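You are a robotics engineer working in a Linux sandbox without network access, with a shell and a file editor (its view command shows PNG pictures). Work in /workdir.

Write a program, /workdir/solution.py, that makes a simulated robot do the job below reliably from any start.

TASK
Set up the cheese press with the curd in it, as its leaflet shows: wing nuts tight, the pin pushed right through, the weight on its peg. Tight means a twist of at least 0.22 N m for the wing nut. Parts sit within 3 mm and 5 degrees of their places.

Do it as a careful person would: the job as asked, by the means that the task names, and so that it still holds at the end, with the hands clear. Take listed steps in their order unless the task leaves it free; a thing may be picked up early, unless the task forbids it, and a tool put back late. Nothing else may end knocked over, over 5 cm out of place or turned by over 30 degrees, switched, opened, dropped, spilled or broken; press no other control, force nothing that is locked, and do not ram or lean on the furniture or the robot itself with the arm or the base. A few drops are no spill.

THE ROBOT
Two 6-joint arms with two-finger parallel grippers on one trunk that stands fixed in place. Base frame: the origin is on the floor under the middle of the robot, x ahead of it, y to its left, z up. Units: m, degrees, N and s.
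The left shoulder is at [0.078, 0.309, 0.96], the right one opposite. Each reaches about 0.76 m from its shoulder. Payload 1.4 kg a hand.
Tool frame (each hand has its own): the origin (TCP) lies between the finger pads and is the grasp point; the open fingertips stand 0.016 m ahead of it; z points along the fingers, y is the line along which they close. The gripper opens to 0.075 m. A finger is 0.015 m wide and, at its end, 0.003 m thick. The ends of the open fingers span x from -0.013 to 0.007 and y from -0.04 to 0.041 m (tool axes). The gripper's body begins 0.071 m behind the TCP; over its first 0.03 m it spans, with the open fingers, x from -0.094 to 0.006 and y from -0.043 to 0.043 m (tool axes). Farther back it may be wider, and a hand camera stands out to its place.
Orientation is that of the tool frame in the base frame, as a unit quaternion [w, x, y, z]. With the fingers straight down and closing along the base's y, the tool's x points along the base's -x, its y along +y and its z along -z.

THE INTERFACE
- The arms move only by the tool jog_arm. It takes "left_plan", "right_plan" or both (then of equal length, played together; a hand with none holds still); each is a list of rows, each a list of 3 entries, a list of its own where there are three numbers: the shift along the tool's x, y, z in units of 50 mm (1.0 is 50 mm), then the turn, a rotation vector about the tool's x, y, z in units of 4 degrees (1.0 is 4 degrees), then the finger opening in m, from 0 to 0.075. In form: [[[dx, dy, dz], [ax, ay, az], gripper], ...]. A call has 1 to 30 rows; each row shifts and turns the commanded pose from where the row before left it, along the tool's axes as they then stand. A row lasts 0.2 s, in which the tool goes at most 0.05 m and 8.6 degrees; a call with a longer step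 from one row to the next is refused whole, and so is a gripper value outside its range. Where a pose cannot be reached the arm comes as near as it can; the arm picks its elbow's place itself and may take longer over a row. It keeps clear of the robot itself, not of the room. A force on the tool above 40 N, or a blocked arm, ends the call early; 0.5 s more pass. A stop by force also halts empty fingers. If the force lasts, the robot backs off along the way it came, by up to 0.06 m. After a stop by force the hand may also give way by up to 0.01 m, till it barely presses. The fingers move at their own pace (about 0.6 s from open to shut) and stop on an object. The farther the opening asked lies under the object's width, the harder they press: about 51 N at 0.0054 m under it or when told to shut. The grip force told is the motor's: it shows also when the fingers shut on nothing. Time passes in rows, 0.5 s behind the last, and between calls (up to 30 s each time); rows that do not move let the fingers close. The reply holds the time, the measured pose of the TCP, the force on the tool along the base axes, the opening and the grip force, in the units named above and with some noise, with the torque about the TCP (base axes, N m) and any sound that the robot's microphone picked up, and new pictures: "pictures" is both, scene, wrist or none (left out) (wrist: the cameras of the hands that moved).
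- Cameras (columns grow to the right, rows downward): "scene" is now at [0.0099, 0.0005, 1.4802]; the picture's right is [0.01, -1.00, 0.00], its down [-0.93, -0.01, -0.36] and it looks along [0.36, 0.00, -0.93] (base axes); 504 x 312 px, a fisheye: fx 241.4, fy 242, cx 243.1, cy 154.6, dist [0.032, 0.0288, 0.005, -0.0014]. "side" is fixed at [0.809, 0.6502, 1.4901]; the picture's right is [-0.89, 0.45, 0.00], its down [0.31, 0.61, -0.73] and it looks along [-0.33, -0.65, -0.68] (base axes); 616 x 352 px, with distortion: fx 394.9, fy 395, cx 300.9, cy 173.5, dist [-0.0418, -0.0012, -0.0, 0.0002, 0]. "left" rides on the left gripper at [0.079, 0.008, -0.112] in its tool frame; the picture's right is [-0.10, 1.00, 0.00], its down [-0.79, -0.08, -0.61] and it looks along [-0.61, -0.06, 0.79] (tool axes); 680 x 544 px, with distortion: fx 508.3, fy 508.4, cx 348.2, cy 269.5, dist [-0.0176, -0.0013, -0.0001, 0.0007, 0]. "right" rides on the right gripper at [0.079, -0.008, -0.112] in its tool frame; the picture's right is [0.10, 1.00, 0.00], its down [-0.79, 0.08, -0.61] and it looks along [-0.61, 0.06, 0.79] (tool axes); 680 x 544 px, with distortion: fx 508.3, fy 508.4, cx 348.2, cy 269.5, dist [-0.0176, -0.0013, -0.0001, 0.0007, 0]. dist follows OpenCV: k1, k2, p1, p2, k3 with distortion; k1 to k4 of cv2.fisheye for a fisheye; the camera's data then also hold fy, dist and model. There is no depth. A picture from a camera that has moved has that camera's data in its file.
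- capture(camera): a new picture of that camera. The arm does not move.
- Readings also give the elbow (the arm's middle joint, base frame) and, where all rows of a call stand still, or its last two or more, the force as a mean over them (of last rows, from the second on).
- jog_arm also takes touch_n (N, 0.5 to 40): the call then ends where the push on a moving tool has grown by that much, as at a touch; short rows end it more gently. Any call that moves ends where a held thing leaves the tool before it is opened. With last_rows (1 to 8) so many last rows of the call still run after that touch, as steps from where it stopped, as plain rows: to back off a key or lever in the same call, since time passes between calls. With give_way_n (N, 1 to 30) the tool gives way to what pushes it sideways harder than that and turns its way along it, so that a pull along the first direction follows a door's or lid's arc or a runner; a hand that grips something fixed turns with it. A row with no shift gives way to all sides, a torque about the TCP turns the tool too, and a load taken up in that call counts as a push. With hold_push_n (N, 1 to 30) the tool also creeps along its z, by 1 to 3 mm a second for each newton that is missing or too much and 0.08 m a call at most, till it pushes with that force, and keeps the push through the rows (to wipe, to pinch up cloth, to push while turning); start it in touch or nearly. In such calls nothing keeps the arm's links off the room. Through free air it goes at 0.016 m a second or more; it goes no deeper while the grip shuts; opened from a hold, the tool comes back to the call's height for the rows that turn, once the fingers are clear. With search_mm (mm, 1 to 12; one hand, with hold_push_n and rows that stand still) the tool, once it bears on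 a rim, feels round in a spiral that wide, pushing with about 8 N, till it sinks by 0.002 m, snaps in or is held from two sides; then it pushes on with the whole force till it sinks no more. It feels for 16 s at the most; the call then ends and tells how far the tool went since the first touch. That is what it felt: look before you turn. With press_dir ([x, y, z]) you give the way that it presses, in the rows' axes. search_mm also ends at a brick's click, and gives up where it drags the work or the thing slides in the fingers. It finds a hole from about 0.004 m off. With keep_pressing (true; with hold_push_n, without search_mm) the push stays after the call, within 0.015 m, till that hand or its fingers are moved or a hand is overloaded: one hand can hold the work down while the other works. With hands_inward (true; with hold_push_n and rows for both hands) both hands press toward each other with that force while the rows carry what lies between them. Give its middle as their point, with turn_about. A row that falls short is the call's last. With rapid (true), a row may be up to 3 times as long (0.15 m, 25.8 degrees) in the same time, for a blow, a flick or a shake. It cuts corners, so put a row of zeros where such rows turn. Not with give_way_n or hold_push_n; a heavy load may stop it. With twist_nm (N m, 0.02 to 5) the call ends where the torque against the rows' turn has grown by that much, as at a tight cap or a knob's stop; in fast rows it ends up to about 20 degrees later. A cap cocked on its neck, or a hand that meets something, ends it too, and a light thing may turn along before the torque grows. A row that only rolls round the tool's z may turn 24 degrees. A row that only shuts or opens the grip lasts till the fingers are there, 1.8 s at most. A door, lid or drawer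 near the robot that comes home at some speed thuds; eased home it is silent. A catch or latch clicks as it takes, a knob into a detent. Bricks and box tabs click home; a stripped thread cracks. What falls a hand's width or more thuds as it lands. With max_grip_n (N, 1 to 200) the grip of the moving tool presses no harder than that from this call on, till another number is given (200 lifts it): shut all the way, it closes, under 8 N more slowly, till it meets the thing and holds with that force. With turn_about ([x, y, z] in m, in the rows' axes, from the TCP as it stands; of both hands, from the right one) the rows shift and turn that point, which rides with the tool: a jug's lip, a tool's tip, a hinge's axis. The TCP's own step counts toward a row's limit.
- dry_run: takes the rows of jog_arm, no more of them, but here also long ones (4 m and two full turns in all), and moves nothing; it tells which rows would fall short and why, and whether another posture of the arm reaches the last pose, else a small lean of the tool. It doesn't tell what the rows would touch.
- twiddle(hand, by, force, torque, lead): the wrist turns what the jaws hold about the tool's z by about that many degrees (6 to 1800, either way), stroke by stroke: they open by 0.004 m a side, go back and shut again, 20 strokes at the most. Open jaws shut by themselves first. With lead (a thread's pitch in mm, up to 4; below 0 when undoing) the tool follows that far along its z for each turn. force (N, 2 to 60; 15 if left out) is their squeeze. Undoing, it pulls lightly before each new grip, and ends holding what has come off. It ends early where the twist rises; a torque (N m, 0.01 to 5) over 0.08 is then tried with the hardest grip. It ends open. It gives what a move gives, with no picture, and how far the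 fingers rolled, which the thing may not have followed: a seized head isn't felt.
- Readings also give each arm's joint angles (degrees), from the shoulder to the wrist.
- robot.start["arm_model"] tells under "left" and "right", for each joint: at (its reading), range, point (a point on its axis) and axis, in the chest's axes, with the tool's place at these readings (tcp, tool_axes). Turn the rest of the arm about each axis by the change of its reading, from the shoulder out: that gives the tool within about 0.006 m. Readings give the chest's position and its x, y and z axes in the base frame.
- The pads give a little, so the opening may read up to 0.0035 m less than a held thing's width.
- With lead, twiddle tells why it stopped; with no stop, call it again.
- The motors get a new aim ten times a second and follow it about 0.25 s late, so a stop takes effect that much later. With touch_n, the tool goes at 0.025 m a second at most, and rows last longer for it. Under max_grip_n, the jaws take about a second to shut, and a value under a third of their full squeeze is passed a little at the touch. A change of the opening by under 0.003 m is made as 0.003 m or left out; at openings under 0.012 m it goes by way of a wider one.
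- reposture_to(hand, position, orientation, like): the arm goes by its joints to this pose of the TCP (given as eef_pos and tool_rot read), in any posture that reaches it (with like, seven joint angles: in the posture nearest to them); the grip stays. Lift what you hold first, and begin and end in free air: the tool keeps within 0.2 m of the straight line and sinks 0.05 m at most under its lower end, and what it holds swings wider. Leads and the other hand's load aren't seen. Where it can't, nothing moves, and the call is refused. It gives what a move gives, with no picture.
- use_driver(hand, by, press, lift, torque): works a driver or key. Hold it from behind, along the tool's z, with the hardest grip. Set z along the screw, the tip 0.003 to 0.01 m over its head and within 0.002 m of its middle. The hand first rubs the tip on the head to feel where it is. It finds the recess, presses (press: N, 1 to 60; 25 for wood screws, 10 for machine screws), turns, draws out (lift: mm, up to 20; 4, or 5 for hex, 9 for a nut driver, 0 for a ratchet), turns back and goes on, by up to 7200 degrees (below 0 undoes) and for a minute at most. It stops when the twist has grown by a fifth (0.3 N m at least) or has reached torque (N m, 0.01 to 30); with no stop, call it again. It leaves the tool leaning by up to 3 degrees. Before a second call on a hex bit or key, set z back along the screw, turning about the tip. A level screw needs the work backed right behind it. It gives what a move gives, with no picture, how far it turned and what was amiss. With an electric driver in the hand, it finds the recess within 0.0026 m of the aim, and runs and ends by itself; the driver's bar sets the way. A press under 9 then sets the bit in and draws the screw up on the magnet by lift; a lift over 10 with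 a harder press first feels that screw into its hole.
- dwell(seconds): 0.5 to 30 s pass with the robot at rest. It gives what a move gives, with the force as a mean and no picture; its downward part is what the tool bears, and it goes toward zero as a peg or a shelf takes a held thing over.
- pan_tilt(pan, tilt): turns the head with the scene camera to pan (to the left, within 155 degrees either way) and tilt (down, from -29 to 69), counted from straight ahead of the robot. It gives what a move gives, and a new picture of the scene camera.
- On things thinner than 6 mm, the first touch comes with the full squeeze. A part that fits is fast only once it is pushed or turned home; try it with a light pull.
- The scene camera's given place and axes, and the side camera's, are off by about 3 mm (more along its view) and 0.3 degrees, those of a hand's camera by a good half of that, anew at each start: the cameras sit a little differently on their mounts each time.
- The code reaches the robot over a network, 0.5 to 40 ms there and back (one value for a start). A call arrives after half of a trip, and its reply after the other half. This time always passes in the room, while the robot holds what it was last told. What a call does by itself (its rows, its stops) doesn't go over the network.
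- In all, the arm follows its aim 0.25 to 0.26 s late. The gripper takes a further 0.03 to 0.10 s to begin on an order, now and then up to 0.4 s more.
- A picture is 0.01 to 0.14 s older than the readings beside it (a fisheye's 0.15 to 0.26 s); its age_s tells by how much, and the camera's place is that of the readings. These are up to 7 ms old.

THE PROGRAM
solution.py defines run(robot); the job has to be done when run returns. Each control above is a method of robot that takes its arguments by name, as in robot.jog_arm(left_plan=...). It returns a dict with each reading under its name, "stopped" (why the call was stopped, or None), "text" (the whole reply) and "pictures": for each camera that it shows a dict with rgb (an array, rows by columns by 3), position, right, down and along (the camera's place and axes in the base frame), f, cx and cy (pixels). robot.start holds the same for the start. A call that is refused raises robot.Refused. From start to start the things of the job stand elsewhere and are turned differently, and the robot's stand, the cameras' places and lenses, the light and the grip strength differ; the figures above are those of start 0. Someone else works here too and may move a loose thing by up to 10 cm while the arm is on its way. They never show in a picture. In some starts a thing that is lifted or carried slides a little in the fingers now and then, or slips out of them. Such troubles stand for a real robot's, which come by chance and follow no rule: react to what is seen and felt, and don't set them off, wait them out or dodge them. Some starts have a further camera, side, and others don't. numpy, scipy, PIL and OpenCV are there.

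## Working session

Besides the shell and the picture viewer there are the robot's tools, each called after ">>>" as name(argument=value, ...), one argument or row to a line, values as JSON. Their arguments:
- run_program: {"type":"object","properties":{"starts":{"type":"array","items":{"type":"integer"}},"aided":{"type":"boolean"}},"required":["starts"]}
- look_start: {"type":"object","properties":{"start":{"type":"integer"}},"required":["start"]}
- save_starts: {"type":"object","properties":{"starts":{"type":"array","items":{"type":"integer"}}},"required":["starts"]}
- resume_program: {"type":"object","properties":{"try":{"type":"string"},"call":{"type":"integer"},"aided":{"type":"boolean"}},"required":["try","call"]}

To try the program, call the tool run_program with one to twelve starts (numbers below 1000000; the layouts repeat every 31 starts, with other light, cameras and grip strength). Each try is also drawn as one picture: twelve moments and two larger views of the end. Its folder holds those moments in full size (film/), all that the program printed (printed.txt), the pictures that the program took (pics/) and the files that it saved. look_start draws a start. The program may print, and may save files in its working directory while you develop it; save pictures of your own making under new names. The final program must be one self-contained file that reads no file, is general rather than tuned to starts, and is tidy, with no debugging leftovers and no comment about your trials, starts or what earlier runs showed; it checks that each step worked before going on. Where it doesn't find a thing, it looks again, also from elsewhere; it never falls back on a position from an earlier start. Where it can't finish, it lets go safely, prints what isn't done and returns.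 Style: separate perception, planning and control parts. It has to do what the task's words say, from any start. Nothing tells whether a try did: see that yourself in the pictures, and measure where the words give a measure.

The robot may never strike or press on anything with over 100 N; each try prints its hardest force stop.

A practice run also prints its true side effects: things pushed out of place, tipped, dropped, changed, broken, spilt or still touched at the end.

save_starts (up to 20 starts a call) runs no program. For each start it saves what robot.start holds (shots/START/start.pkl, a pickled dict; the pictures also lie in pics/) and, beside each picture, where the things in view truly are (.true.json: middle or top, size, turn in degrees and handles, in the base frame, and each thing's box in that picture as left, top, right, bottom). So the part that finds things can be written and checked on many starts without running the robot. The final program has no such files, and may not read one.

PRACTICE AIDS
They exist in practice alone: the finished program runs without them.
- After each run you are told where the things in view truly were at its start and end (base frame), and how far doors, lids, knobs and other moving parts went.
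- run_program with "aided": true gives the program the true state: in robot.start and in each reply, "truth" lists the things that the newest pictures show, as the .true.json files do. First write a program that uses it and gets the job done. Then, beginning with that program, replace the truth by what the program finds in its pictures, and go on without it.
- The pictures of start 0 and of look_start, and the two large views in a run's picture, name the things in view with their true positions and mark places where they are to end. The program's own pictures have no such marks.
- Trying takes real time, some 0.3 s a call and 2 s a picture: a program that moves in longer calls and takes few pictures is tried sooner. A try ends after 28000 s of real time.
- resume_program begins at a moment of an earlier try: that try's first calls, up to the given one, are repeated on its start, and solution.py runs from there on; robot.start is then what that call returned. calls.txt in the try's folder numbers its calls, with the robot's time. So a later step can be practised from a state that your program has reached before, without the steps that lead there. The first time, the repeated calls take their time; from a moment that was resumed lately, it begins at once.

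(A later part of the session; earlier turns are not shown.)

```bash
cd /workdir; cat lg; ./lg 052_start63 715 995 | grep -v "stroke\|scrub" | cut -c1-175 | head -70
```

```text
#!/bin/bash
# lg RUN FROM TO [grep -vE pattern]
f=$(ls -d /workdir/runs/$1*| tail -1); f=$( [ -f $f/log.txt ] && echo $f/log.txt || echo $f/printed.txt )
awk -v a=$2 -v b=$3 '$1>=a && $1<=b' $f | grep -vE "${4:-stroke|stops so far}" | tr -s ' ' | sed -E 's/\[ /[/g; s/ \]/]/g' | cut -c1-${W:-150}
715 v107 pillar fit 0.50/0.82 lift 135.3/127 aside [0.2 0.4 0.] tilt 0.8 inhand [-0.7 -0.1 1.1][-0. 0.4 0.1] base [2.9 -3.2 0.2]
722 v108 catch pillar 0.70 moved [-0.6 -1.3 0.6]
722 v109 pillar fit 0.59/0.79 lift 130.1/127 aside [1.8 1.1 0.] tilt 1.5 inhand [-2.6 -0.1 0.4][0. -0.7 0.] base [3.9 -3.4 0.3]
728 v110 pillar fit 0.64/0.80 lift 134.5/127 aside [-0.5 -1.4 0.] tilt 1.2 inhand [-2.7 -0.1 1.1][0. -0.9 0.] base [4.1 -3.9 0.2]
731 v111 pillar fit 0.56/0.79 lift 133.4/127 aside [-3.4 -0.1 0.] tilt 0.9 inhand [-0.9 -0.1 1.2][-0.1 -0.3 0.1] base [2.7 -4.3 0.1]
734 v112 pillar fit 0.55/0.79 lift 132.3/127 aside [-0.6 -4.1 0.] tilt 0.7 inhand [-0.8 -0. 1.][-0. -0.5 0.] base [3. -4. 0.1]
738 v113 pillar fit 0.63/0.81 lift 135.6/127 aside [4. 0.1 0.] tilt 0.4 inhand [-2.9 -0.1 0.7][-0. -0.7 0.1] base [4.1 -3.4 0.1]
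741 v114 pillar fit 0.63/0.79 lift 135.7/127 aside [-1.1 1.6 0.] tilt 0.6 inhand [-3.1 -0.1 0.8][-0.1 -0.5 0.1] base [4.1 -3.7 0.1]
748 v115 pillar fit 0.66/0.79 lift 123.5/127 aside [-1.4 1.1 0.] tilt 2.9 inhand [-1.8 -0.1 2.2][0.2 -3.8 -0.2] base [4.4 -4.6 0.2]
752 v116 pillar fit 0.66/0.80 lift 130.5/127 aside [4.9 2.2 0.] tilt 1.8 inhand [-2.7 -0.1 1.3][0. -3.7 -0.] base [4.9 -3.7 0.2]
757 v117 pillar fit 0.55/0.82 lift 143.7/127 aside [-0.4 -0. 0.] tilt 3.1 inhand [-1.3 0.1 -0.5][-0. -3.9 0.] base [3.8 -2.5 0.2]
760 v118 pillar fit 0.67/0.82 lift 133.5/127 aside [2.6 -1.4 0.] tilt 1.7 inhand [-2.8 -0. 1.5][0.1 -4.3 -0.] base [5.4 -3.8 0.1]
764 v119 pillar fit 0.69/0.81 lift 135.7/127 aside [0.4 -1.9 0.] tilt 2.7 inhand [-2.4 -0. 1.2][0. -5.8 -0.] base [5.6 -3.6 0.1]
768 v120 catch pillar 0.68 moved [5.1 1.6 2.6]
779 v121 catch base 0.74 moved [-0.7 -1.8 0.]
779 inspect base True at [430.6 -39.3 817.5] yaw -97.4 tilt 0.0
785 anchor left moved [3.5 -0.2 3.3] lag [-0.3 0. -1.6] [-0.2 0.1 -1.1]
787 v122 pillar fit 0.76 moved [5.5 -3.2 -3.1]
810 anchor left moved [0.8 -0.6 0.2] lag [-0.1 0.7 -1.6] [-0.2 0.5 -1.1]
810 inspect pillar True at [554.7 285.3 796.] yaw 0.0 tilt 0.0
810 plan pillar left pinch 0 cost 0.7 tilt 30
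816 v123 catch pillar 0.83 moved [-1.5 0.4 -0.]
818 v124 catch pillar 0.82 moved [-0.8 0.4 0.5]
821 v125 catch pillar 0.79 moved [-0.6 0.3 0.4]
826 v126 catch pillar 0.83 moved [0.9 -0.5 -0.5]
828 v127 catch pillar 0.80 moved [-0.6 0.2 0.3]
828 reach True miss [-0.1 -0.1 0.2]
830 grip left gap 24.6 force 23.4
832 v128 catch pillar 0.79 moved [-3.2 4.6 -0.7]
836 v129 catch pillar 0.63 moved [-0.2 -0.1 -0.1]
840 v130 catch pillar 0.69 moved [-3.6 6.3 -1.4]
840 v131 pillar fit 0.71/0.59 lift 134.8/127 aside [-6.9 -6.8 0.] tilt 2.2 inhand [2. 0.3 -2.5][0. 0.7 -0.1] base [2.9 -2.3 -0.1]
844 v132 pillar fit 0.67/0.66 lift 137.3/127 aside [1. -1.2 0.] tilt 1.7 inhand [3.2 0.5 -4.1][0.1 0.3 -0.2] base [3.3 -1.1 -0.1]
847 v133 pillar fit 0.67/0.65 lift 131.2/127 aside [-1.3 0.2 0.] tilt 0.8 inhand [3.2 0.4 -4.1][0. 0.4 -0.2] base [2.8 -0.9 -0.]
850 v134 pillar fit 0.63/0.69 lift 132.2/127 aside [-1.5 -0.1 0.] tilt 0.8 inhand [1.6 0.3 -2.][0.1 -0.4 -0.1] base [4.3 -3. -0.3]
854 v135 pillar fit 0.68/0.65 lift 134.4/127 aside [-0.5 -2.1 0.] tilt 1.4 inhand [3.2 0.4 -4.1][0.1 0.3 -0.2] base [3.5 -0.8 -0.]
857 v136 pillar fit 0.63/0.70 lift 134.0/127 aside [-0.8 0.7 0.] tilt 0.4 inhand [1.5 0.3 -2.][0.1 -0.5 -0.2] base [4.5 -2.7 -0.3]
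863 v137 pillar fit 0.70/0.63 lift 127.1/127 aside [-3.1 -0.6 0.] tilt 0.8 inhand [3.1 0.4 -4.1][0. 0.3 -0.2] base [2.8 -0.5 0.]
868 v138 pillar fit 0.66/0.68 lift 137.2/127 aside [2.3 -1.3 0.] tilt 1.5 inhand [3.3 0.5 -4.5][0.1 0.4 -0.2] base [3.3 -0.9 -0.]
872 v139 pillar fit 0.63/0.72 lift 132.0/127 aside [0. 3. 0.] tilt 0.5 inhand [1.3 0.3 -1.9][0.1 -0.5 -0.2] base [4.7 -3.3 -0.3]
875 v140 pillar fit 0.66/0.62 lift 134.5/127 aside [-0.3 -3.5 0.] tilt 2.0 inhand [3.3 0.4 -4.3][0. 0.5 -0.2] base [4.6 -1. -0.1]
879 v141 pillar fit 0.69/0.66 lift 134.0/127 aside [1. 2.1 0.] tilt 0.6 inhand [3.1 0.5 -4.1][0. 0.4 -0.2] base [3.6 -0.7 -0.]
885 v142 pillar fit 0.63/0.68 lift 125.7/127 aside [-2.3 2.6 0.] tilt 0.8 inhand [1.1 0.2 -1.7][0.1 -0.3 -0.2] base [4. -3. -0.2]
890 v143 pillar fit 0.66/0.69 lift 139.6/127 aside [-0.1 -1.3 0.] tilt 1.2 inhand [1.9 0.3 -2.6][0. -0.4 -0.2] base [4.6 -2.9 -0.3]
894 v144 pillar fit 0.68/0.67 lift 133.0/127 aside [0.4 -1.3 0.] tilt 1.4 inhand [3.3 0.5 -4.4][0. 0.3 -0.2] base [3.3 -0.8 -0.]
900 v145 pillar fit 0.61/0.66 lift 125.4/127 aside [-2.6 -0.7 0.] tilt 0.3 inhand [1. 0.3 -1.5][0.1 -0.4 -0.2] base [4.1 -3.5 -0.3]
904 v146 pillar fit 0.63/0.69 lift 126.3/127 aside [2.3 -0.3 0.] tilt 0.9 inhand [1.2 0.2 -1.9][-0. -0.3 -0.1] base [4.2 -3.4 -0.3]
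909 v147 pillar fit 0.65/0.67 lift 139.3/127 aside [1.4 -2.6 0.] tilt 1.8 inhand [3.4 0.5 -4.9][0. 0.4 -0.2] base [3.5 -0.8 -0.]
912 v148 pillar fit 0.70/0.67 lift 132.5/127 aside [1.2 0.7 0.] tilt 1.1 inhand [2.7 0.4 -3.7][-0. 0.6 -0.1] base [3.3 -1.4 -0.1]
915 v149 pillar fit 0.69/0.67 lift 135.5/127 aside [-0.3 0.5 0.] tilt 0.8 inhand [3. 0.4 -4.1][-0. 0.4 -0.1] base [3.7 -1. -0.1]
921 v150 pillar fit 0.62/0.69 lift 125.5/127 aside [-2.9 3.3 0.] tilt 0.6 inhand [1. 0.2 -1.8][-0. -0.3 -0.] base [4.1 -3.4 -0.3]
926 v151 pillar fit 0.64/0.67 lift 138.5/127 aside [1.1 -2.6 0.] tilt 2.0 inhand [3.3 0.5 -4.8][-0. 0.5 -0.1] base [3.5 -1. -0.]
930 v152 pillar fit 0.69/0.67 lift 135.1/127 aside [0.5 1.8 0.] tilt 0.9 inhand [3. 0.5 -4.4][-0. 0.5 -0.1] base [3.2 -1. -0.]
933 v153 pillar fit 0.70/0.67 lift 132.2/127 aside [-0.5 -1.8 0.] tilt 1.0 inhand [2.9 0.5 -4.2][-0. 0.6 -0.1] base [3.1 -1. -0.]
939 v154 pillar fit 0.71/0.65 lift 125.5/127 aside [-4.4 0.2 0.] tilt 0.4 inhand [2.1 0.3 -3.3][-0.1 0.5 -0.] base [2.7 -1.7 -0.1]
944 v155 pillar fit 0.67/0.68 lift 139.7/127 aside [3.2 -3.3 0.] tilt 1.6 inhand [3.2 0.5 -4.7][-0. 0.6 -0.1] base [3.3 -1.1 -0.1]
947 v156 pillar fit 0.67/0.67 lift 132.7/127 aside [1. -0.6 0.] tilt 0.6 inhand [2.9 0.4 -4.4][-0.1 0.7 -0.1] base [2.9 -0.8 -0.]
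954 v157 pillar fit 0.62/0.69 lift 125.5/127 aside [-1.2 1.4 0.] tilt 0.5 inhand [0.8 0.1 -2.][-0. -0.1 -0.] base [4. -3.1 -0.2]
958 v158 pillar fit 0.66/0.68 lift 126.6/127 aside [1.8 0.9 0.] tilt 0.8 inhand [1.4 0.2 -2.8][-0.1 0.1 0.] base [3.6 -2.7 -0.2]
963 v159 pillar fit 0.64/0.67 lift 138.6/127 aside [-0.9 -1.8 0.] tilt 1.8 inhand [3. 0.5 -4.7][-0. 0.7 -0.1] base [3.4 -1.2 -0.1]
966 v160 pillar fit 0.65/0.69 lift 131.4/127 aside [0.3 -0.4 0.] tilt 0.9 inhand [1.1 0.3 -2.2][-0. 0.1 -0.1] base [4.4 -3.1 -0.3]
972 v161 pillar fit 0.64/0.70 lift 125.4/127 aside [-0.6 -0.3 0.] tilt 0.1 inhand [0.8 0.1 -2.2][-0.1 -0.1 0.] base [4.3 -3.1 -0.3]
976 v162 pillar fit 0.71/0.65 lift 126.7/127 aside [2.1 0.3 0.] tilt 0.5 inhand [2.4 0.4 -4.2][-0.1 1. -0.] base [2.9 -1. -0.]
981 v163 pillar fit 0.63/0.70 lift 137.6/127 aside [-1.2 -2.7 0.] tilt 1.0 inhand [1.2 0.3 -2.8][-0.1 0.4 -0.] base [4.3 -3.2 -0.3]
985 v164 pillar fit 0.68/0.68 lift 133.0/127 aside [-0.4 -0.1 0.] tilt 1.4 inhand [2.8 0.5 -4.7][-0.1 1. -0.] base [3.3 -1. -0.]
991 v165 pillar fit 0.68/0.64 lift 126.5/127 aside [-1.8 1.8 0.] tilt 0.1 inhand [2.4 0.4 -4.2][-0.1 1. -0.] base [3. -0.6 0.]
994 !! While fitting the pillar: the pillar does not go into its place <insert>.
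```

```bash
cd /workdir; cat src/15_chain.py | sed -n 1,75p
```

```text
class Chain:
    """Kinematics of one arm: a swivel, three parallel joints, a sideways joint and a roll.

    stand tells how the whole arm is displaced from where the robot reckons it to be.
    """

    JOINTS = [0, 1, 3, 4, 5, 6]

    def __init__(self, start, hand, stand=pose_of):
        self.stand = stand
        model, chest = start["arm_model"][hand], np.array(start["chest position"])
        self.rest = np.array(model["at"])[self.JOINTS] * DEG
        self.limits = np.array(model["range"])[self.JOINTS] * DEG
        self.points = np.array(model["point"])[self.JOINTS] + chest
        self.axes = unit(np.array(model["axis"])[self.JOINTS])
        self.rest_pose = pose_of(Rotation.from_matrix(np.array(model["tool_axes"]).T).as_matrix(), model["tcp"] + chest)
        self.foot = self.points[0]
        wrist = self.points[4] + self.axes[4] * ((self.points[5] - self.points[4]) @ self.axes[4])
        self.wrist_in_tool = carry(inverse(self.rest_pose), wrist)
        self.outward = np.cross(self.axes[1], Z)
        self.bends = np.array([self.flat(p, self.outward) for p in (*self.points[1:4], wrist)])

    def flat(self, point, outward):
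        """A point of the arm's plane as a complex number: outward + i * up."""
        return np.sum((point - self.foot) * outward, axis=-1) + 1j * point[..., 2]

    def links(self, joints):
        """How each link has moved from its rest pose."""
        moves = turn(self.axes * (joints - self.rest)[..., None], self.points)
        moves[..., 0, :, :] = self.stand() @ moves[..., 0, :, :]
        for i in range(1, 6):
            moves[..., i, :, :] = moves[..., i - 1, :, :] @ moves[..., i, :, :]
        return moves

    def tool(self, joints):
        return self.links(joints)[..., 5, :, :] @ self.rest_pose

    def screws(self, joints):
        """Columns of the tool's twist (shift at the origin, turn) for each joint."""
        links = self.links(joints)
        axes, points = (links[:, :3, :3] @ self.axes[..., None])[..., 0], carry(links, self.points[:, None])[:, 0]
        return np.hstack([np.cross(points, axes), axes]).T

    def solve(self, poses):
        """Joint angles for tool poses, elbow up; NaN where out of reach. Limits are not applied."""
        def signed(a, b, axis):
            return np.arctan2(np.sum(np.cross(a, b) * axis, axis=-1), np.sum(a * b, axis=-1))

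        poses = inverse(self.stand()) @ poses
        wrist = carry(poses, self.wrist_in_tool)
        outward = unit((wrist - self.foot) * [1, 1, 0])
        swivel = signed(self.outward, outward, self.axes[0])
        left = rotation(-swivel[..., None] * self.axes[0]) @ poses[..., :3, :3] @ self.rest_pose[:3, :3].T
        roll_axis, pitch_axis, side_axis = left @ self.axes[5], self.axes[3], self.axes[4]
        side = angle_between(roll_axis, pitch_axis) - angle_between(self.axes[5], pitch_axis)
        side = side * np.sign(np.cross(pitch_axis, self.axes[5]) @ side_axis)
        sideways = rotation(side[..., None] * side_axis)
        pitch = signed(np.cross(pitch_axis, sideways @ self.axes[5]), np.cross(pitch_axis, roll_axis), pitch_axis)
        rolled = np.swapaxes(rotation(pitch[..., None] * pitch_axis) @ sideways, -1, -2) @ left
        roll = signed(side_axis, rolled @ side_axis, self.axes[5])
        upper, fore, last = np.diff(self.bends)
        span = self.flat(wrist, outward) - last * np.exp(-1j * pitch) - self.bends[0]
        cosine = (abs(upper) ** 2 + abs(span) ** 2 - abs(fore) ** 2) / (2 * abs(upper) * abs(span))
        elbow = abs(upper) * np.exp(1j * (np.angle(span) + np.arccos(np.clip(cosine, -1, 1))))
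        first, second = np.angle(upper / elbow), np.angle(fore / (span - elbow))
        joints = self.rest + np.stack([swivel, first, second - first, pitch - second, side, roll], axis=-1)
        joints = (joints + np.pi) % (2 * np.pi) - np.pi
        return np.where((np.abs(cosine) < 1)[..., None], joints, np.nan)

    def balls(self, joints):
        """Centres and radii of balls that cover the forearm and the wrist."""
        elbow, pitch = self.points[2:4]
        wrist = carry(self.rest_pose, self.wrist_in_tool)
        cover = [(2, elbow + (pitch - elbow) * t, 0.045) for t in np.linspace(0, 1, 6)]
```

```bash
cd /workdir; W=120 ./lg 052_start63 844 880 zzz | sed 's/ fit.*lift/ lift/; s/tilt [0-9.]* //'; sed -n 1,140p src/20_frames.py
```

```text
844 stroke 12 miss [0.1 0.4 -2.2]
844 v132 pillar lift 137.3/127 aside [1. -1.2 0.] inhand [3.2 0.5 -4.1][0.1 0.3 -0.2] base [3.3 -
847 stroke 8 miss [-0.4 1.5 -3.]
847 v133 pillar lift 131.2/127 aside [-1.3 0.2 0.] inhand [3.2 0.4 -4.1][0. 0.4 -0.2] base [2.8 -
850 stroke 8 miss [0.1 1.3 -0.6]
850 v134 pillar lift 132.2/127 aside [-1.5 -0.1 0.] inhand [1.6 0.3 -2.][0.1 -0.4 -0.1] base [4.3
854 stroke 8 miss [-0.7 0.7 -0.6]
854 v135 pillar lift 134.4/127 aside [-0.5 -2.1 0.] inhand [3.2 0.4 -4.1][0.1 0.3 -0.2] base [3.5
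857 stroke 8 miss [-0.3 0.8 0.8]
857 v136 pillar lift 134.0/127 aside [-0.8 0.7 0.] inhand [1.5 0.3 -2.][0.1 -0.5 -0.2] base [4.5 
860 stroke 0 miss [0.2 -0.2 1.2]
863 scrub
863 v137 pillar lift 127.1/127 aside [-3.1 -0.6 0.] inhand [3.1 0.4 -4.1][0. 0.3 -0.2] base [2.8 
868 stroke 12 miss [-0.3 -2.6 -0.3]
868 v138 pillar lift 137.2/127 aside [2.3 -1.3 0.] inhand [3.3 0.5 -4.5][0.1 0.4 -0.2] base [3.3 
872 stroke 8 miss [1.6 0.4 -0.9]
872 v139 pillar lift 132.0/127 aside [0. 3. 0.] inhand [1.3 0.3 -1.9][0.1 -0.5 -0.2] base [4.7 -3
875 stroke 8 miss [-0.5 0.8 0.2]
875 v140 pillar lift 134.5/127 aside [-0.3 -3.5 0.] inhand [3.3 0.4 -4.3][0. 0.5 -0.2] base [4.6 
879 stroke 8 miss [-0.3 0.4 -0.3]
879 v141 pillar lift 134.0/127 aside [1. 2.1 0.] inhand [3.1 0.5 -4.1][0. 0.4 -0.2] base [3.6 -0.

# ======================================================================================
# Perception
# ======================================================================================

def spread_of(shift_mm, turn_deg):
    return np.r_[np.broadcast_to(shift_mm, 3) * MM, np.broadcast_to(turn_deg, 3) * DEG]


class Error:
    """Small unknown corrections, and how large they are expected to be."""

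    def __init__(self, spread):
        self.spread, self.value = np.array(spread, float), np.zeros(len(spread))


class Errors:
    """Several errors as one vector."""

    def __init__(self, errors):
        self.slots = {error: slice(6 * count, 6 * count + 6) for count, error in enumerate(dict.fromkeys(errors))}

    def values(self):
        return np.concatenate([error.value for error in self.slots])

    def spreads(self):
        return np.concatenate([error.spread for error in self.slots])

    def set(self, values):
        for error, slot in self.slots.items():
            error.value = values[slot]


class Frame:
    """A pose in a parent's axes, known up to an error about a pivot.

    The parent is None (the room), another Frame, a Posture, or the name of the hand that holds it.
    """

    def __init__(self, guess, spread, parent=None, pivot=(0, 0, 0)):
        self.assume(guess, spread, parent, pivot)

    def assume(self, guess, spread, parent=None, pivot=(0, 0, 0)):
        self.guess, self.error, self.parent, self.pivot = guess, Error(spread), parent, np.array(pivot, float)

    def recentre(self):
        """Takes the present pose as the guess for further fits."""
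        self.assume(self.local(), self.error.spread, self.parent, self.pivot)

    def local(self):
        return self.stepped(self.error.value)

    def stepped(self, steps):
        return shift(steps[..., :3]) @ turn(steps[..., 3:], carry(self.guess, self.pivot)) @ self.guess

    def carrier(self, postures):
        return postures[self.parent] if self.parent in HANDS else self.parent

    def pose(self, postures=None):
        parent = self.carrier(postures)
        return parent.pose(postures) @ self.local() if parent else self.local()

    def levers(self, postures):
        """For each error on the way to the room, the twist that it gives this frame."""
        parent = self.carrier(postures)
        axes = parent.pose(postures)[:3, :3] if parent else np.eye(3)
        pivot = carry(self.pose(postures), self.pivot)
        own = np.block([[axes, np.cross(pivot, axes.T).T], [np.zeros((3, 3)), axes]])
        return [(self.error, own)] + (parent.levers(postures) if parent else [])


class Thing(Frame):
    def __init__(self, kind, guess, spread, parent=None):
        self.kind, self.shape = kind, SHAPES[kind]
        super().__init__(guess, spread, parent, self.shape.middle)

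    def assume(self, guess, spread, parent=None, pivot=None):
        self.shape = self.shape if parent in HANDS else SHAPES[self.kind]
        super().assume(guess, spread, parent, self.shape.middle if pivot is None else pivot)

    def middle(self, postures=None):
        return carry(self.pose(postures), self.shape.middle)

    def topples(self):
        return self.kind == "pillar" and not self.parent and abs(self.guess[2, 2]) > 0.9

    def play(self):
        """How far from its place a seated part may be seen."""
        return 0.0025 + 1.5 * self.error.spread[:3].max()


class Limb:
    """How an arm's true joint angles, its stand and its camera's mount differ from what is read.

    The readings are about right for the fingertips at a usual working place, so a joint's offset
    turns the hand there without shifting it.
    """

    PLAY = np.array([0.15, 0.05, 0, 0.03, 0.1, 0.1]) * DEG
    SAG = np.array([0, 0.13, 0, 0.16, 0.16, 0]) * DEG
    SLACK = np.array([0, 0, 0, 0.12, 0.2, 0]) * DEG

    def __init__(self, start, hand):
        self.hand, self.side = hand, 1 if hand == "left" else -1
        self.reckoned, self.chain = Chain(start, hand), Chain(start, hand, self.stand)
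        usual = np.array([0.4, 0.3 * self.side, 0.9])
        screws = self.reckoned.screws(self.reckoned.solve(pose_of(tool_axes(0, 0), usual)))
        self.drift = screws[:3] + np.cross(screws[3:].T, usual).T
        self.offsets = Error(np.array([0.6, 0.8, 1.5, 3, 2, 2]) * DEG)
        lean = turn(np.array([0.16 * self.side, -0.63, 0]) * DEG, self.reckoned.foot)
        self.footing = Frame(lean, spread_of(3, [0.4, 0.4, 0.01]), pivot=usual)
        mount = inverse(read_tool(start, hand)) @ read_camera(start["pictures"][hand])
        self.camera = Frame(mount, spread_of(1.7, 0.17), hand)

    def errors(self):
        return [self.offsets, self.footing.error, self.camera.error]

    def stand(self):
        return shift(-self.drift @ self.offsets.value) @ self.footing.local()

    def bend(self, joints, heading):
        """True minus read angles: fixed offsets, gear play behind the last motion, and sag."""
        centre = carry(self.chain.tool(joints), [-0.04, 0, -0.14])
        load = self.chain.screws(joints).T @ np.r_[-12 * Z, np.cross(centre, -12 * Z)]
        return self.offsets.value - self.PLAY * heading + self.SAG * load + self.SLACK * np.tanh(load / 0.08)


class Posture:
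    """An arm as it stood at one reading."""

    def __init__(self, limb, joints, heading, gap):
        self.limb, self.read, self.gap = limb, joints, gap
        self.strain = limb.bend(joints, heading) - limb.offsets.value
        self.error = Error(np.array([0.1, 0.06, 0.06, 0.17, 0.17, 0.17]) * DEG)
        self.known = None, None

    def joints(self):
        return self.read + self.strain + self.limb.offsets.value + self.error.value

    def pose(self, postures=None):
```

```bash
cd /workdir; export OMP_NUM_THREADS=1 OPENBLAS_NUM_THREADS=1; cat dev/hv.py; S=500 N=4 python dev/hv.py 052_start63 138:w 139:w 138:30 139:30
```

```text
"""viewer of logged fits:  hv.py RUN n[:half_mm] ...   (n = v-number; 'w' for half -> whole picture)"""
import sys; sys.path.insert(0,'/workdir/dev')
from hlib import *
import hlib, viz
def rundir(r): return sorted(glob.glob(f'/workdir/runs/{r}*'))[-1]
def get(r,n): return undump(f'{rundir(r)}/v{int(n):03d}.pkl')
if __name__=='__main__':
    ims=[]; size=int(os.environ.get('S',400))
    for a in sys.argv[1:]:
        if '_start' in a: run=a; continue
        n,_,half=a.partition(':'); sc,views,free,seen,_r=get(run,n); t=free[-1]
        for v in views:
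            c=t.middle(v.postures)
            if os.environ.get('AT'): c=carry(t.pose(v.postures),np.array(eval(os.environ['AT']))*MM)
            ims.append(viz.overlay(v,seen or sc.things,sc.things,None if half=='w' else c,float(half)*MM if half not in('','w') else t.shape.reach*1.4+0.01,size,label=f'{n} {v.camera.parent}',dots=not os.environ.get('RAW'),hand=bool(os.environ.get('HAND'))))
    viz.sheet(ims,min(len(ims),int(os.environ.get('N',4))))
```

View /workdir/tmp/a.png

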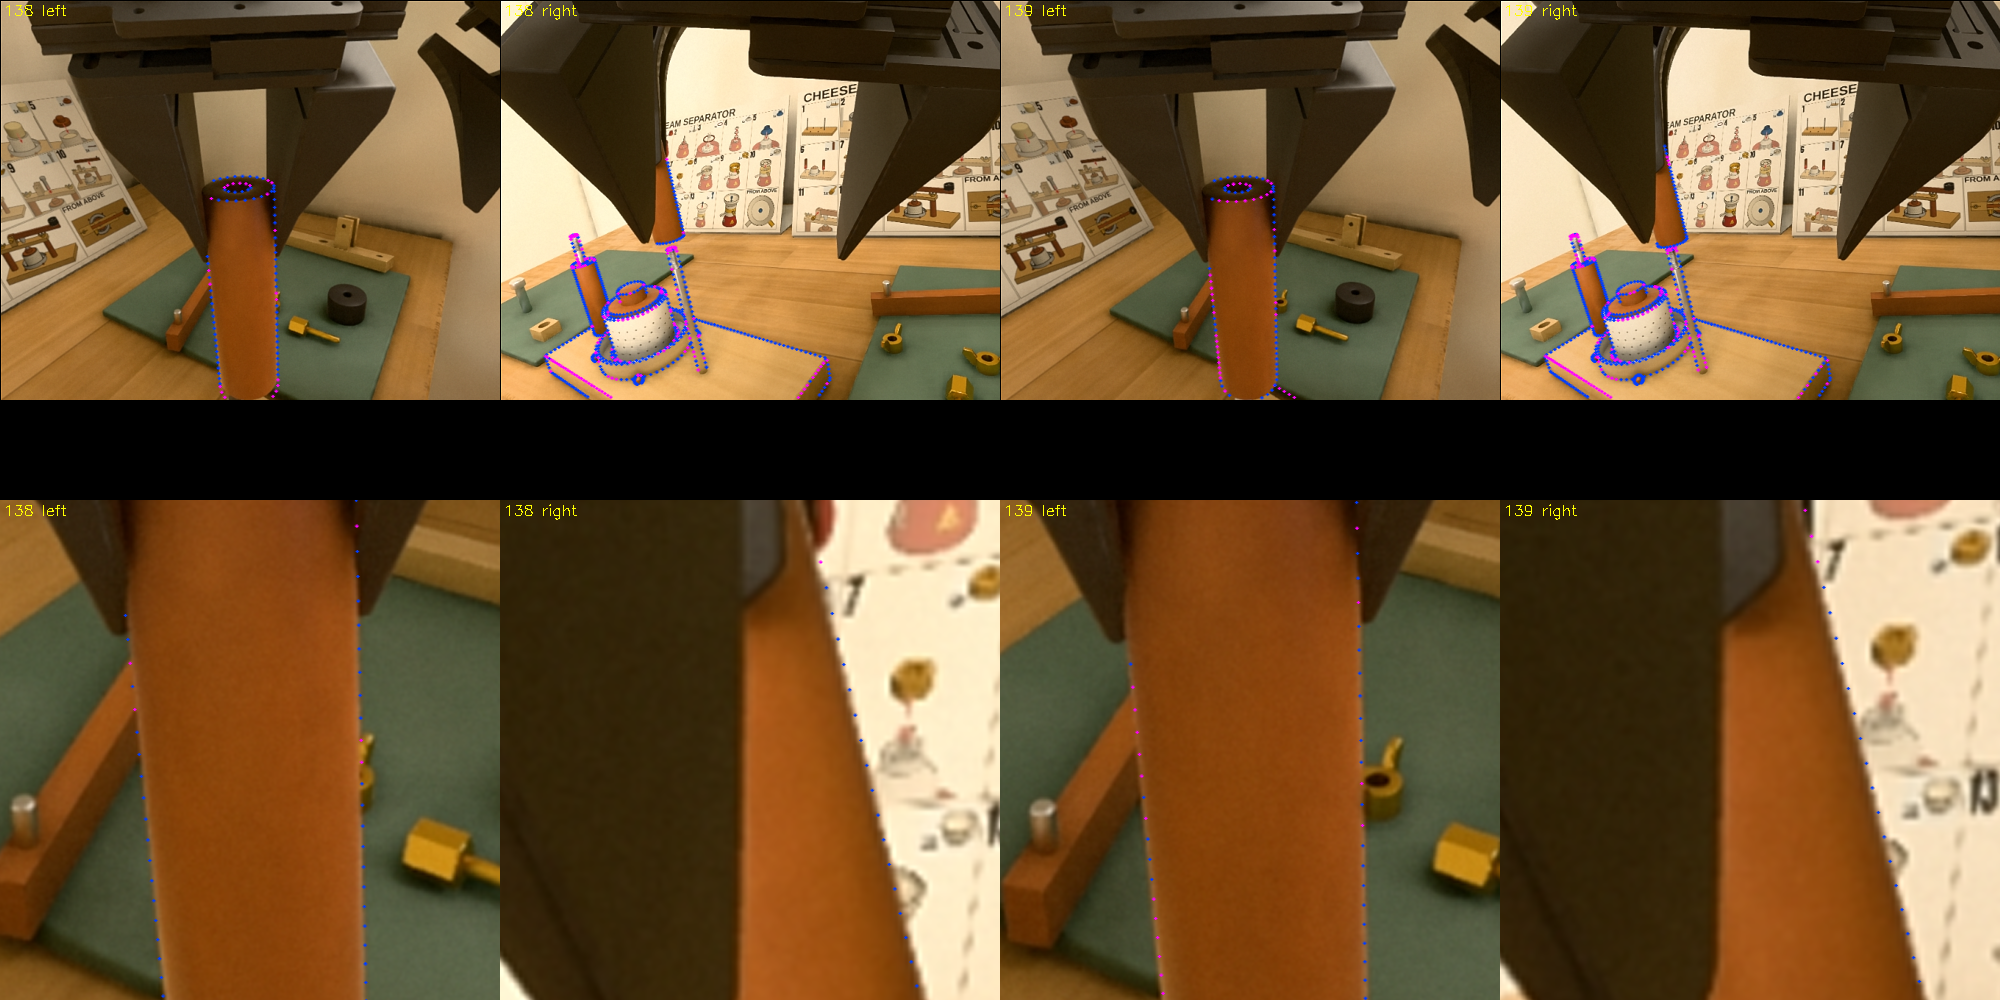

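```bash
cd /workdir; export OMP_NUM_THREADS=1 OPENBLAS_NUM_THREADS=1; cat > tmp/s1.py <<'E'
import sys,glob,re
for d in sorted(glob.glob(f'/workdir/runs/{sys.argv[1]}_start*')):
    out=[];n=0;on=False
    for l in open(d+'/log.txt'):
        if ' lift ' in l: on=True; kind=l.split()[2]
        if on and 'stroke 0 ' in l: n+=1
        if on and (' confirm ' in l or '!!' in l or ' level ' in l or 'grip' in l):
            if n: out.append(f'{kind[:3]}{n}'+('!' if '!!' in l else ''))
            n=0; on=False
    print(d[-2:],*out)
E
python tmp/s1.py 051; python tmp/s1.py 052; W=130 ./lg 052_start91 775 960 | sed 's/ fit / /; s/tilt [0-9.]* //' | grep -v "catch pillar" | head -40
```

```text
62 dis1 mou1 cur1 fol1 pil1 pil1 bri1 nut1 nut1 plu1 lev5 pin6 wei1
64 dis1 mou1 cur1 fol1 pil3 pil1 bri2 nut1 nut3 plu1 lev8 pin3 wei1 wei1 wei2
67 dis1 mou1 cur1
72 dis1 mou2 cur2 fol1 pil4 pil2 bri1 nut1 nut4 plu1 lev1 pin2 wei1
75 dis1 mou1 cur1 fol1 pil1 pil2 bri3 nut1 nut3 plu1 lev5 pin1
79 dis1 mou1 cur1 fol1 pil1 pil2 bri1 nut1 nut4 plu1 lev2 pin1 pin1!
84 dis2 mou1
85 dis1 mou1 cur1 fol1 pil1 pil1 bri1 nut1 nut1 plu1 lev7 pin1 wei1
86 dis1 mou1 cur1 fol1 pil1 pil1 bri1 nut2 nut2 plu1 lev2 pin3 wei3
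87 dis1 mou1 cur1 fol1 pil2 pil3 bri1 nut1 nut1 plu1 lev8! lev3 pin1 wei1
63 dis1 mou1 cur1 fol1 pil1 pil2! pil8! pil1 bri1 nut2 nut1 plu1 lev1 pin1 wei1
65 dis1 mou1 cur2 fol1 pil2 pil2 bri2 nut1 nut4 plu1 lev2 pin2 wei1
66 dis1 mou1 cur1 fol1 pil2 pil1 bri1 nut1 nut2 plu1 lev1 pin1 wei1
68 dis1 mou1 cur1 fol1 pil1 pil1 bri1 nut1 nut3 plu1 lev1 pin2 wei1
69 dis1 mou2 cur1 fol1 pil1 pil2 bri1 nut1 nut1 plu1 lev1 pin1 wei1
70 dis3 mou1 cur3 fol1 pil1 pil1 bri1 nut1 nut1 plu1 lev1 pin1 wei1
71
83 dis1 mou1 cur1 fol1 pil1 pil1 bri2 nut1 nut3 plu1 lev2 pin1 wei1
90 dis1 mou1 cur1 fol1 pil5! pil1 pil1 bri1 nut2 nut1 plu1 lev2 pin1 wei2
91 dis2 mou2 cur2 fol1 pil1! pil8! pil8!
777 v103 catch base 0.66 moved [1.3 -7.1 0.2]
777 v104 pillar 0.72/0.61 lift 130.8/127 aside [8.5 -1.1 0.] inhand [-0.5 -0.1 0.9][-0. -1.7 0.2] base [6.1 -5.3 0.2]
781 v105 pillar 0.70/0.62 lift 135.2/127 aside [-12.4 5.1 0.] inhand [-0.6 -0. 0.9][0. -2. 0.] base [-0.9 3.7 2.]
784 v106 catch base 0.71 moved [-0.7 -21.4 0.6]
784 v108 pillar 0.72/0.59 lift 131.2/127 aside [17. -4. 0.] inhand [-0.5 -0. 1.][0. -1.8 0.1] base [1.8 -1.9 2.3]
788 v109 catch base 0.59 moved [-15.4 -33.6 1.5]
788 v110 pillar 0.71/0.54 lift 130.1/127 aside [2.6 -9.1 0.] inhand [-0.4 -0.1 0.7][0. -2.3 0.] base [-2.7 -4.2 2.7]
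793 v111 catch base 0.57 moved [-1. 7.2 -0.1]
793 v112 pillar 0.66/0.56 lift 136.8/127 aside [-2.6 2.1 0.] inhand [-0.3 -0.1 0.6][0. -2.2 0.1] base [-1.9 2.1 0.9]
800 scrub
800 v113 pillar 0.70/0.60 lift 106.0/127 aside [10.4 4.9 0.] inhand [-0.7 -0.2 1.][0. -2.4 0.4] base [-0. 0.4 0.2]
806 v114 catch base 0.53 moved [2.4 0.1 -0.]
806 v115 pillar 0.65/0.58 lift 137.0/127 aside [-3.5 1.8 0.] inhand [-0.2 -0.2 0.4][0. -2.8 0.2] base [-2.2 0.4 1.6]
810 v116 catch base 0.59 moved [-2.2 1.4 -0.]
810 v117 pillar 0.69/0.57 lift 135.4/127 aside [0.7 -3.6 0.] inhand [-0.4 -0.1 0.7][0. -2.4 -0.] base [-0.5 -1.2 0.9]
815 v118 catch base 0.42 moved [5.2 3.5 -0.1]
815 !! While fitting the pillar: the base is not where it should be <insert>enter>measure>.
840 v120 catch base 0.64 moved [3.2 3.2 -0.1]
840 inspect base True at [521.6 -98.6 817.4] yaw 135.5 tilt 0.0
852 v121 pillar 0.79 moved [1.1 0. -0.6]
872 inspect pillar True at [419.6 -205.6 752.7] yaw 123.6 tilt 90.0
872 plan pillar right pinch 0 cost 3.9 tilt 30
886 reach True miss [-1. 0.8 1.6]
888 grip right gap 25.2 force 22.7
901 v127 pillar 0.77/0.72 lift 143.0/127 aside [-1.7 0.9 0.] inhand [-1.6 -0.1 1.3][0. -2. -0.] base [1.4 4.4 0.3]
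904 v128 pillar 0.72/0.73 lift 133.5/127 aside [2.7 0.8 0.] inhand [-1.4 -0.1 1.2][0. -2.1 -0.1] base [1.8 5.4 -0.3]
907 v129 pillar 0.71/0.72 lift 135.0/127 aside [-1.1 -1. 0.] inhand [-1.5 -0. 1.3][0. -2. -0.] base [1.5 4.2 0.1]
910 v130 pillar 0.72/0.70 lift 134.4/127 aside [1.1 -1.1 0.] inhand [-1.5 -0.1 1.3][0. -2.1 -0.] base [1.7 4.2 0.]
913 v131 pillar 0.71/0.73 lift 135.1/127 aside [0.2 -1.1 0.] inhand [-1.3 -0.1 1.1][0. -2.1 -0.1] base [1.7 4.4 0.]
919 scrub
919 v132 pillar 0.71/0.71 lift 124.9/127 aside [-0.5 0.2 0.] inhand [-1.4 -0.1 1.2][0. -2.1 -0.1] base [1.6 5.1 -0.1]
923 v133 pillar 0.68/0.70 lift 125.1/127 aside [-2.6 -1.3 0.] inhand [-1.5 -0.1 1.3][0. -2.1 -0.1] base [1.5 4.9 0.]
927 v134 pillar 0.73/0.72 lift 137.1/127 aside [2.3 0.4 0.] inhand [-1.5 -0.1 1.2][0. -2. -0.1] base [1.4 4.3 0.3]
930 v135 pillar 0.72/0.71 lift 134.1/127 aside [0.3 0.2 0.] inhand [-1.5 -0.1 1.2][0. -2. -0.1] base [0.7 3.6 0.7]
936 scrub
936 v136 pillar 0.73/0.71 lift 124.9/127 aside [0.2 1. 0.] inhand [-1.5 -0.1 1.1][0. -2.1 -0.1] base [1. 4.3 0.4]
940 v137 pillar 0.68/0.73 lift 126.2/127 aside [-3. -1.2 0.] inhand [-1.5 -0.1 1.1][0.1 -2. -0.1] base [1.4 5.1 0.1]
944 v138 pillar 0.73/0.72 lift 137.0/127 aside [1.8 1.5 0.] inhand [-1.4 -0.1 1.1][0. -2. -0.1] base [1.8 4.5 0.]
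947 v139 pillar 0.70/0.74 lift 135.7/127 aside [0.4 -1.8 0.] inhand [-1.4 -0.1 1.][0. -2.1 -0.1] base [1.6 3.9 0.]
953 scrub
```

```bash
cd /workdir; export OMP_NUM_THREADS=1 OPENBLAS_NUM_THREADS=1; n=$(awk '$1>1150 && / lift /{print substr($2,2); exit}' runs/052_start91/log.txt); S=520 N=4 python dev/hv.py 052_start91 108:w 132:w $n:w; W=130 ./lg 052_start91 1130 1200 | sed 's/ fit / /; s/tilt [0-9.]* //' | grep -v "catch pillar" | head -20;  sed -n 72,160p src/26_scene.py
```

```text
1133 v175 pillar 0.71/0.76 lift 137.5/127 aside [0.9 1.4 0.] inhand [1.3 -0.2 0.5][0.3 -0.2 -0.3] base [2.4 3.1 -0.1]
1136 v176 pillar 0.67/0.75 lift 134.0/127 aside [0.4 -0.2 0.] inhand [1.3 -0.2 0.5][0.3 -0.3 -0.3] base [2.4 2.8 -0.]
1141 scrub
1141 v177 pillar 0.63/0.76 lift 124.9/127 aside [-0.5 1.9 0.] inhand [1.2 -0.2 0.6][0.2 -0.4 -0.3] base [2.1 2.3 -0.1
1145 v178 pillar 0.60/0.76 lift 126.5/127 aside [-0.4 -0.4 0.] inhand [1.2 -0.2 0.3][0.2 -0.3 -0.3] base [2.2 3.3 -0.
1149 v179 pillar 0.71/0.75 lift 138.0/127 aside [2.7 -0.6 0.] inhand [1.3 -0.2 0.3][0.3 -0.1 -0.3] base [2.3 2.8 -0.]
1152 v180 pillar 0.67/0.76 lift 134.6/127 aside [0.3 -0.3 0.] inhand [1.3 -0.2 0.3][0.2 -0.2 -0.3] base [2.4 2.7 -0.]
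1158 scrub
1158 v181 pillar 0.62/0.75 lift 125.0/127 aside [-1.9 1.3 0.] inhand [1.1 -0.2 0.5][0.2 -0.4 -0.3] base [2.1 2.7 -0.1
1162 v182 pillar 0.62/0.77 lift 126.1/127 aside [-0.4 0.8 0.] inhand [1.3 -0.2 0.3][0.2 -0.3 -0.2] base [2.3 3.2 -0.1
1166 v183 pillar 0.72/0.74 lift 138.7/127 aside [0.8 -0.4 0.] inhand [1.2 -0.2 0.3][0.2 -0.2 -0.3] base [2.4 2.8 -0.]
1169 v184 pillar 0.67/0.77 lift 134.3/127 aside [0.6 -0.2 0.] inhand [1.2 -0.2 0.3][0.2 -0.2 -0.2] base [2.4 2.8 -0.]
1175 scrub
1175 v185 pillar 0.63/0.75 lift 125.0/127 aside [-1.3 2.7 0.] inhand [1. -0.2 0.6][0.2 -0.3 -0.2] base [2.1 2.3 -0.1]
1179 v186 pillar 0.68/0.76 lift 125.9/127 aside [-0.9 -1.6 0.] inhand [1.3 -0.2 -0.2][0.2 -0.4 -0.3] base [2. 1.8 0.1
1183 v187 pillar 0.72/0.75 lift 138.2/127 aside [1.1 -0.6 0.] inhand [1.1 -0.2 -0.][0.2 -0.1 -0.3] base [2.2 1.7 0.2]
1186 v188 pillar 0.67/0.76 lift 133.2/127 aside [0.2 -0.2 0.] inhand [1. -0.2 0.1][0.2 -0.1 -0.2] base [2.2 1.5 0.2]
1192 scrub
1192 v189 pillar 0.65/0.76 lift 123.9/127 aside [-2.1 3. 0.] inhand [0.8 -0.2 0.3][0.2 -0.3 -0.3] base [1.9 1.5 0.1]
1197 v190 pillar 0.71/0.75 lift 139.1/127 aside [1.3 -0.1 0.] inhand [1. -0.2 0.][0.2 -0.1 -0.3] base [2.2 1.6 0.2]
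    def sheets(self, views, whole=False):
        """What the views show of the table top, or all that they show."""
        for camera in {view.camera.parent for view in views} - set(self.wood):
            self.wood[camera] = wood_tint([view for view in views if view.camera.parent == camera])
        floor = None if whole else np.pad(self.cells(0.005), ((0, 0), (0, 1)), constant_values=TABLE_TOP)
        sheets = [Sheet(view, self.wood[view.camera.parent], floor) for view in views]
        for sheet, thing in itertools.product(sheets, self.things):
            if thing.kind != "board":
                sheet.explain(thing)
        return sheets

    def learn_table(self, view):
        """From the head's picture: the table and its two boards."""
        sheet, = self.sheets([view], whole=True)
        self.table.learn(sheet, self.rng)
        self.things = []
        search = Search(self, [sheet], self.cells(Search.CELL))
        for _ in range(2):
            board, fit = search.find("board")
            if fit < 0.3:
                raise Trouble("the boards are not to be seen")
            self.things.append(board)
            sheet.explain(board)

    def learn_things(self, head_view, views):
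        """From the hands' pictures: how the arms truly stand, and where the parts are."""
        for limb in self.limbs.values():
            own = self.sheets([view for view in views if view.camera is limb.camera], whole=True)
            calibrate(limb, own, self.things, self.rng)
            self.tie([sheet.view for sheet in own], [], (12, 8))
        self.tie(views + [head_view], self.things, (6, 4))
        for kinds, shown, least in ((["base"], views + [head_view], 0.3), (COUNTS, views, 0.5), (COUNTS, views, 0.3)):
            self.search(shown, kinds, least)
            self.tie(views + [head_view], self.things, (5, 3))

    def review(self, views):
        """Forgets the loose parts that the views do not bear out, and looks for all that is missing."""
        self.follow(views, [], reaches=(8, 5))
        self.tie(views, self.loose() + self.all("base"), (6, 4, 3))
        self.things = [thing for thing in self.things
                       if thing not in self.loose() or thing.kind == "board" or self.fit(thing, views) > 0.3]
        self.search(views, COUNTS, 0.3)
        for thing in self.loose():
            thing.recentre()

    def search(self, views, kinds, poorest):
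        """Adds what is still missing of these kinds, as far as it shows; the clear finds come first."""
        sheets = self.sheets(views)
        search = Search(self, sheets, self.cells(Search.CELL))
        for least in (0.5, poorest):
            for kind in kinds:
                while len(self.all(kind)) < COUNTS[kind]:
                    thing, fit = search.find(kind)
                    if fit < least:
                        break
                    self.things.append(thing)
                    for sheet in sheets:
                        sheet.explain(thing)

    def tie(self, views, free, reaches):
        """Fits the arms' errors, and the places of the free things, to many views at once."""
        hands = {view.camera.parent for view in views} & set(HANDS)
        errors = [error for hand in sorted(hands) for error in self.limbs[hand].errors()]
        errors += [view.postures[view.camera.parent].error if view.camera.parent else view.camera.error
                   for view in views]
        adjust(views, self.things, errors + [thing.error for thing in free], self.things, reaches)

    def follow(self, views, free, seen=None, reaches=(8, 4, 3)):
        """Fits the free things, and the arms as they stood, to pictures from close by."""
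        postures = [view.postures[frame.parent] for view in views for frame in (view.camera, *free)
                    if frame.parent in HANDS]
        adjust(views, seen or self.things, [frame.error for frame in dict.fromkeys(postures + free)], self.things,
               reaches)

    def catch(self, thing, views, seen=None):
        """Fits a thing that may be well off its guess, and tells its fit; a far leap has to fit clearly better."""
        def fit_from(start, reaches):
            errors.set(start)
            self.follow(views, [thing], seen, reaches)
            tried.extend([start, errors.values()])
            matches, leap = matches_of(views, group, self.things, 3), norm(off_by(errors.values(), tried[0]))
            return support(matches) - leap * (0.008 + 0.5 / (extent(matches) + 1)), support(matches), leap, tried[-1]

        def off_by(values, others):
            return (values - others)[..., :6] / spread

        hands = {frame.parent for frame in (thing, *(view.camera for view in views))}
        errors = Errors([thing.error] + [views[-1].postures[hand].error for hand in HANDS if hand in hands])
        group, spread, tried = self.group(thing), thing.error.spread, []
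```

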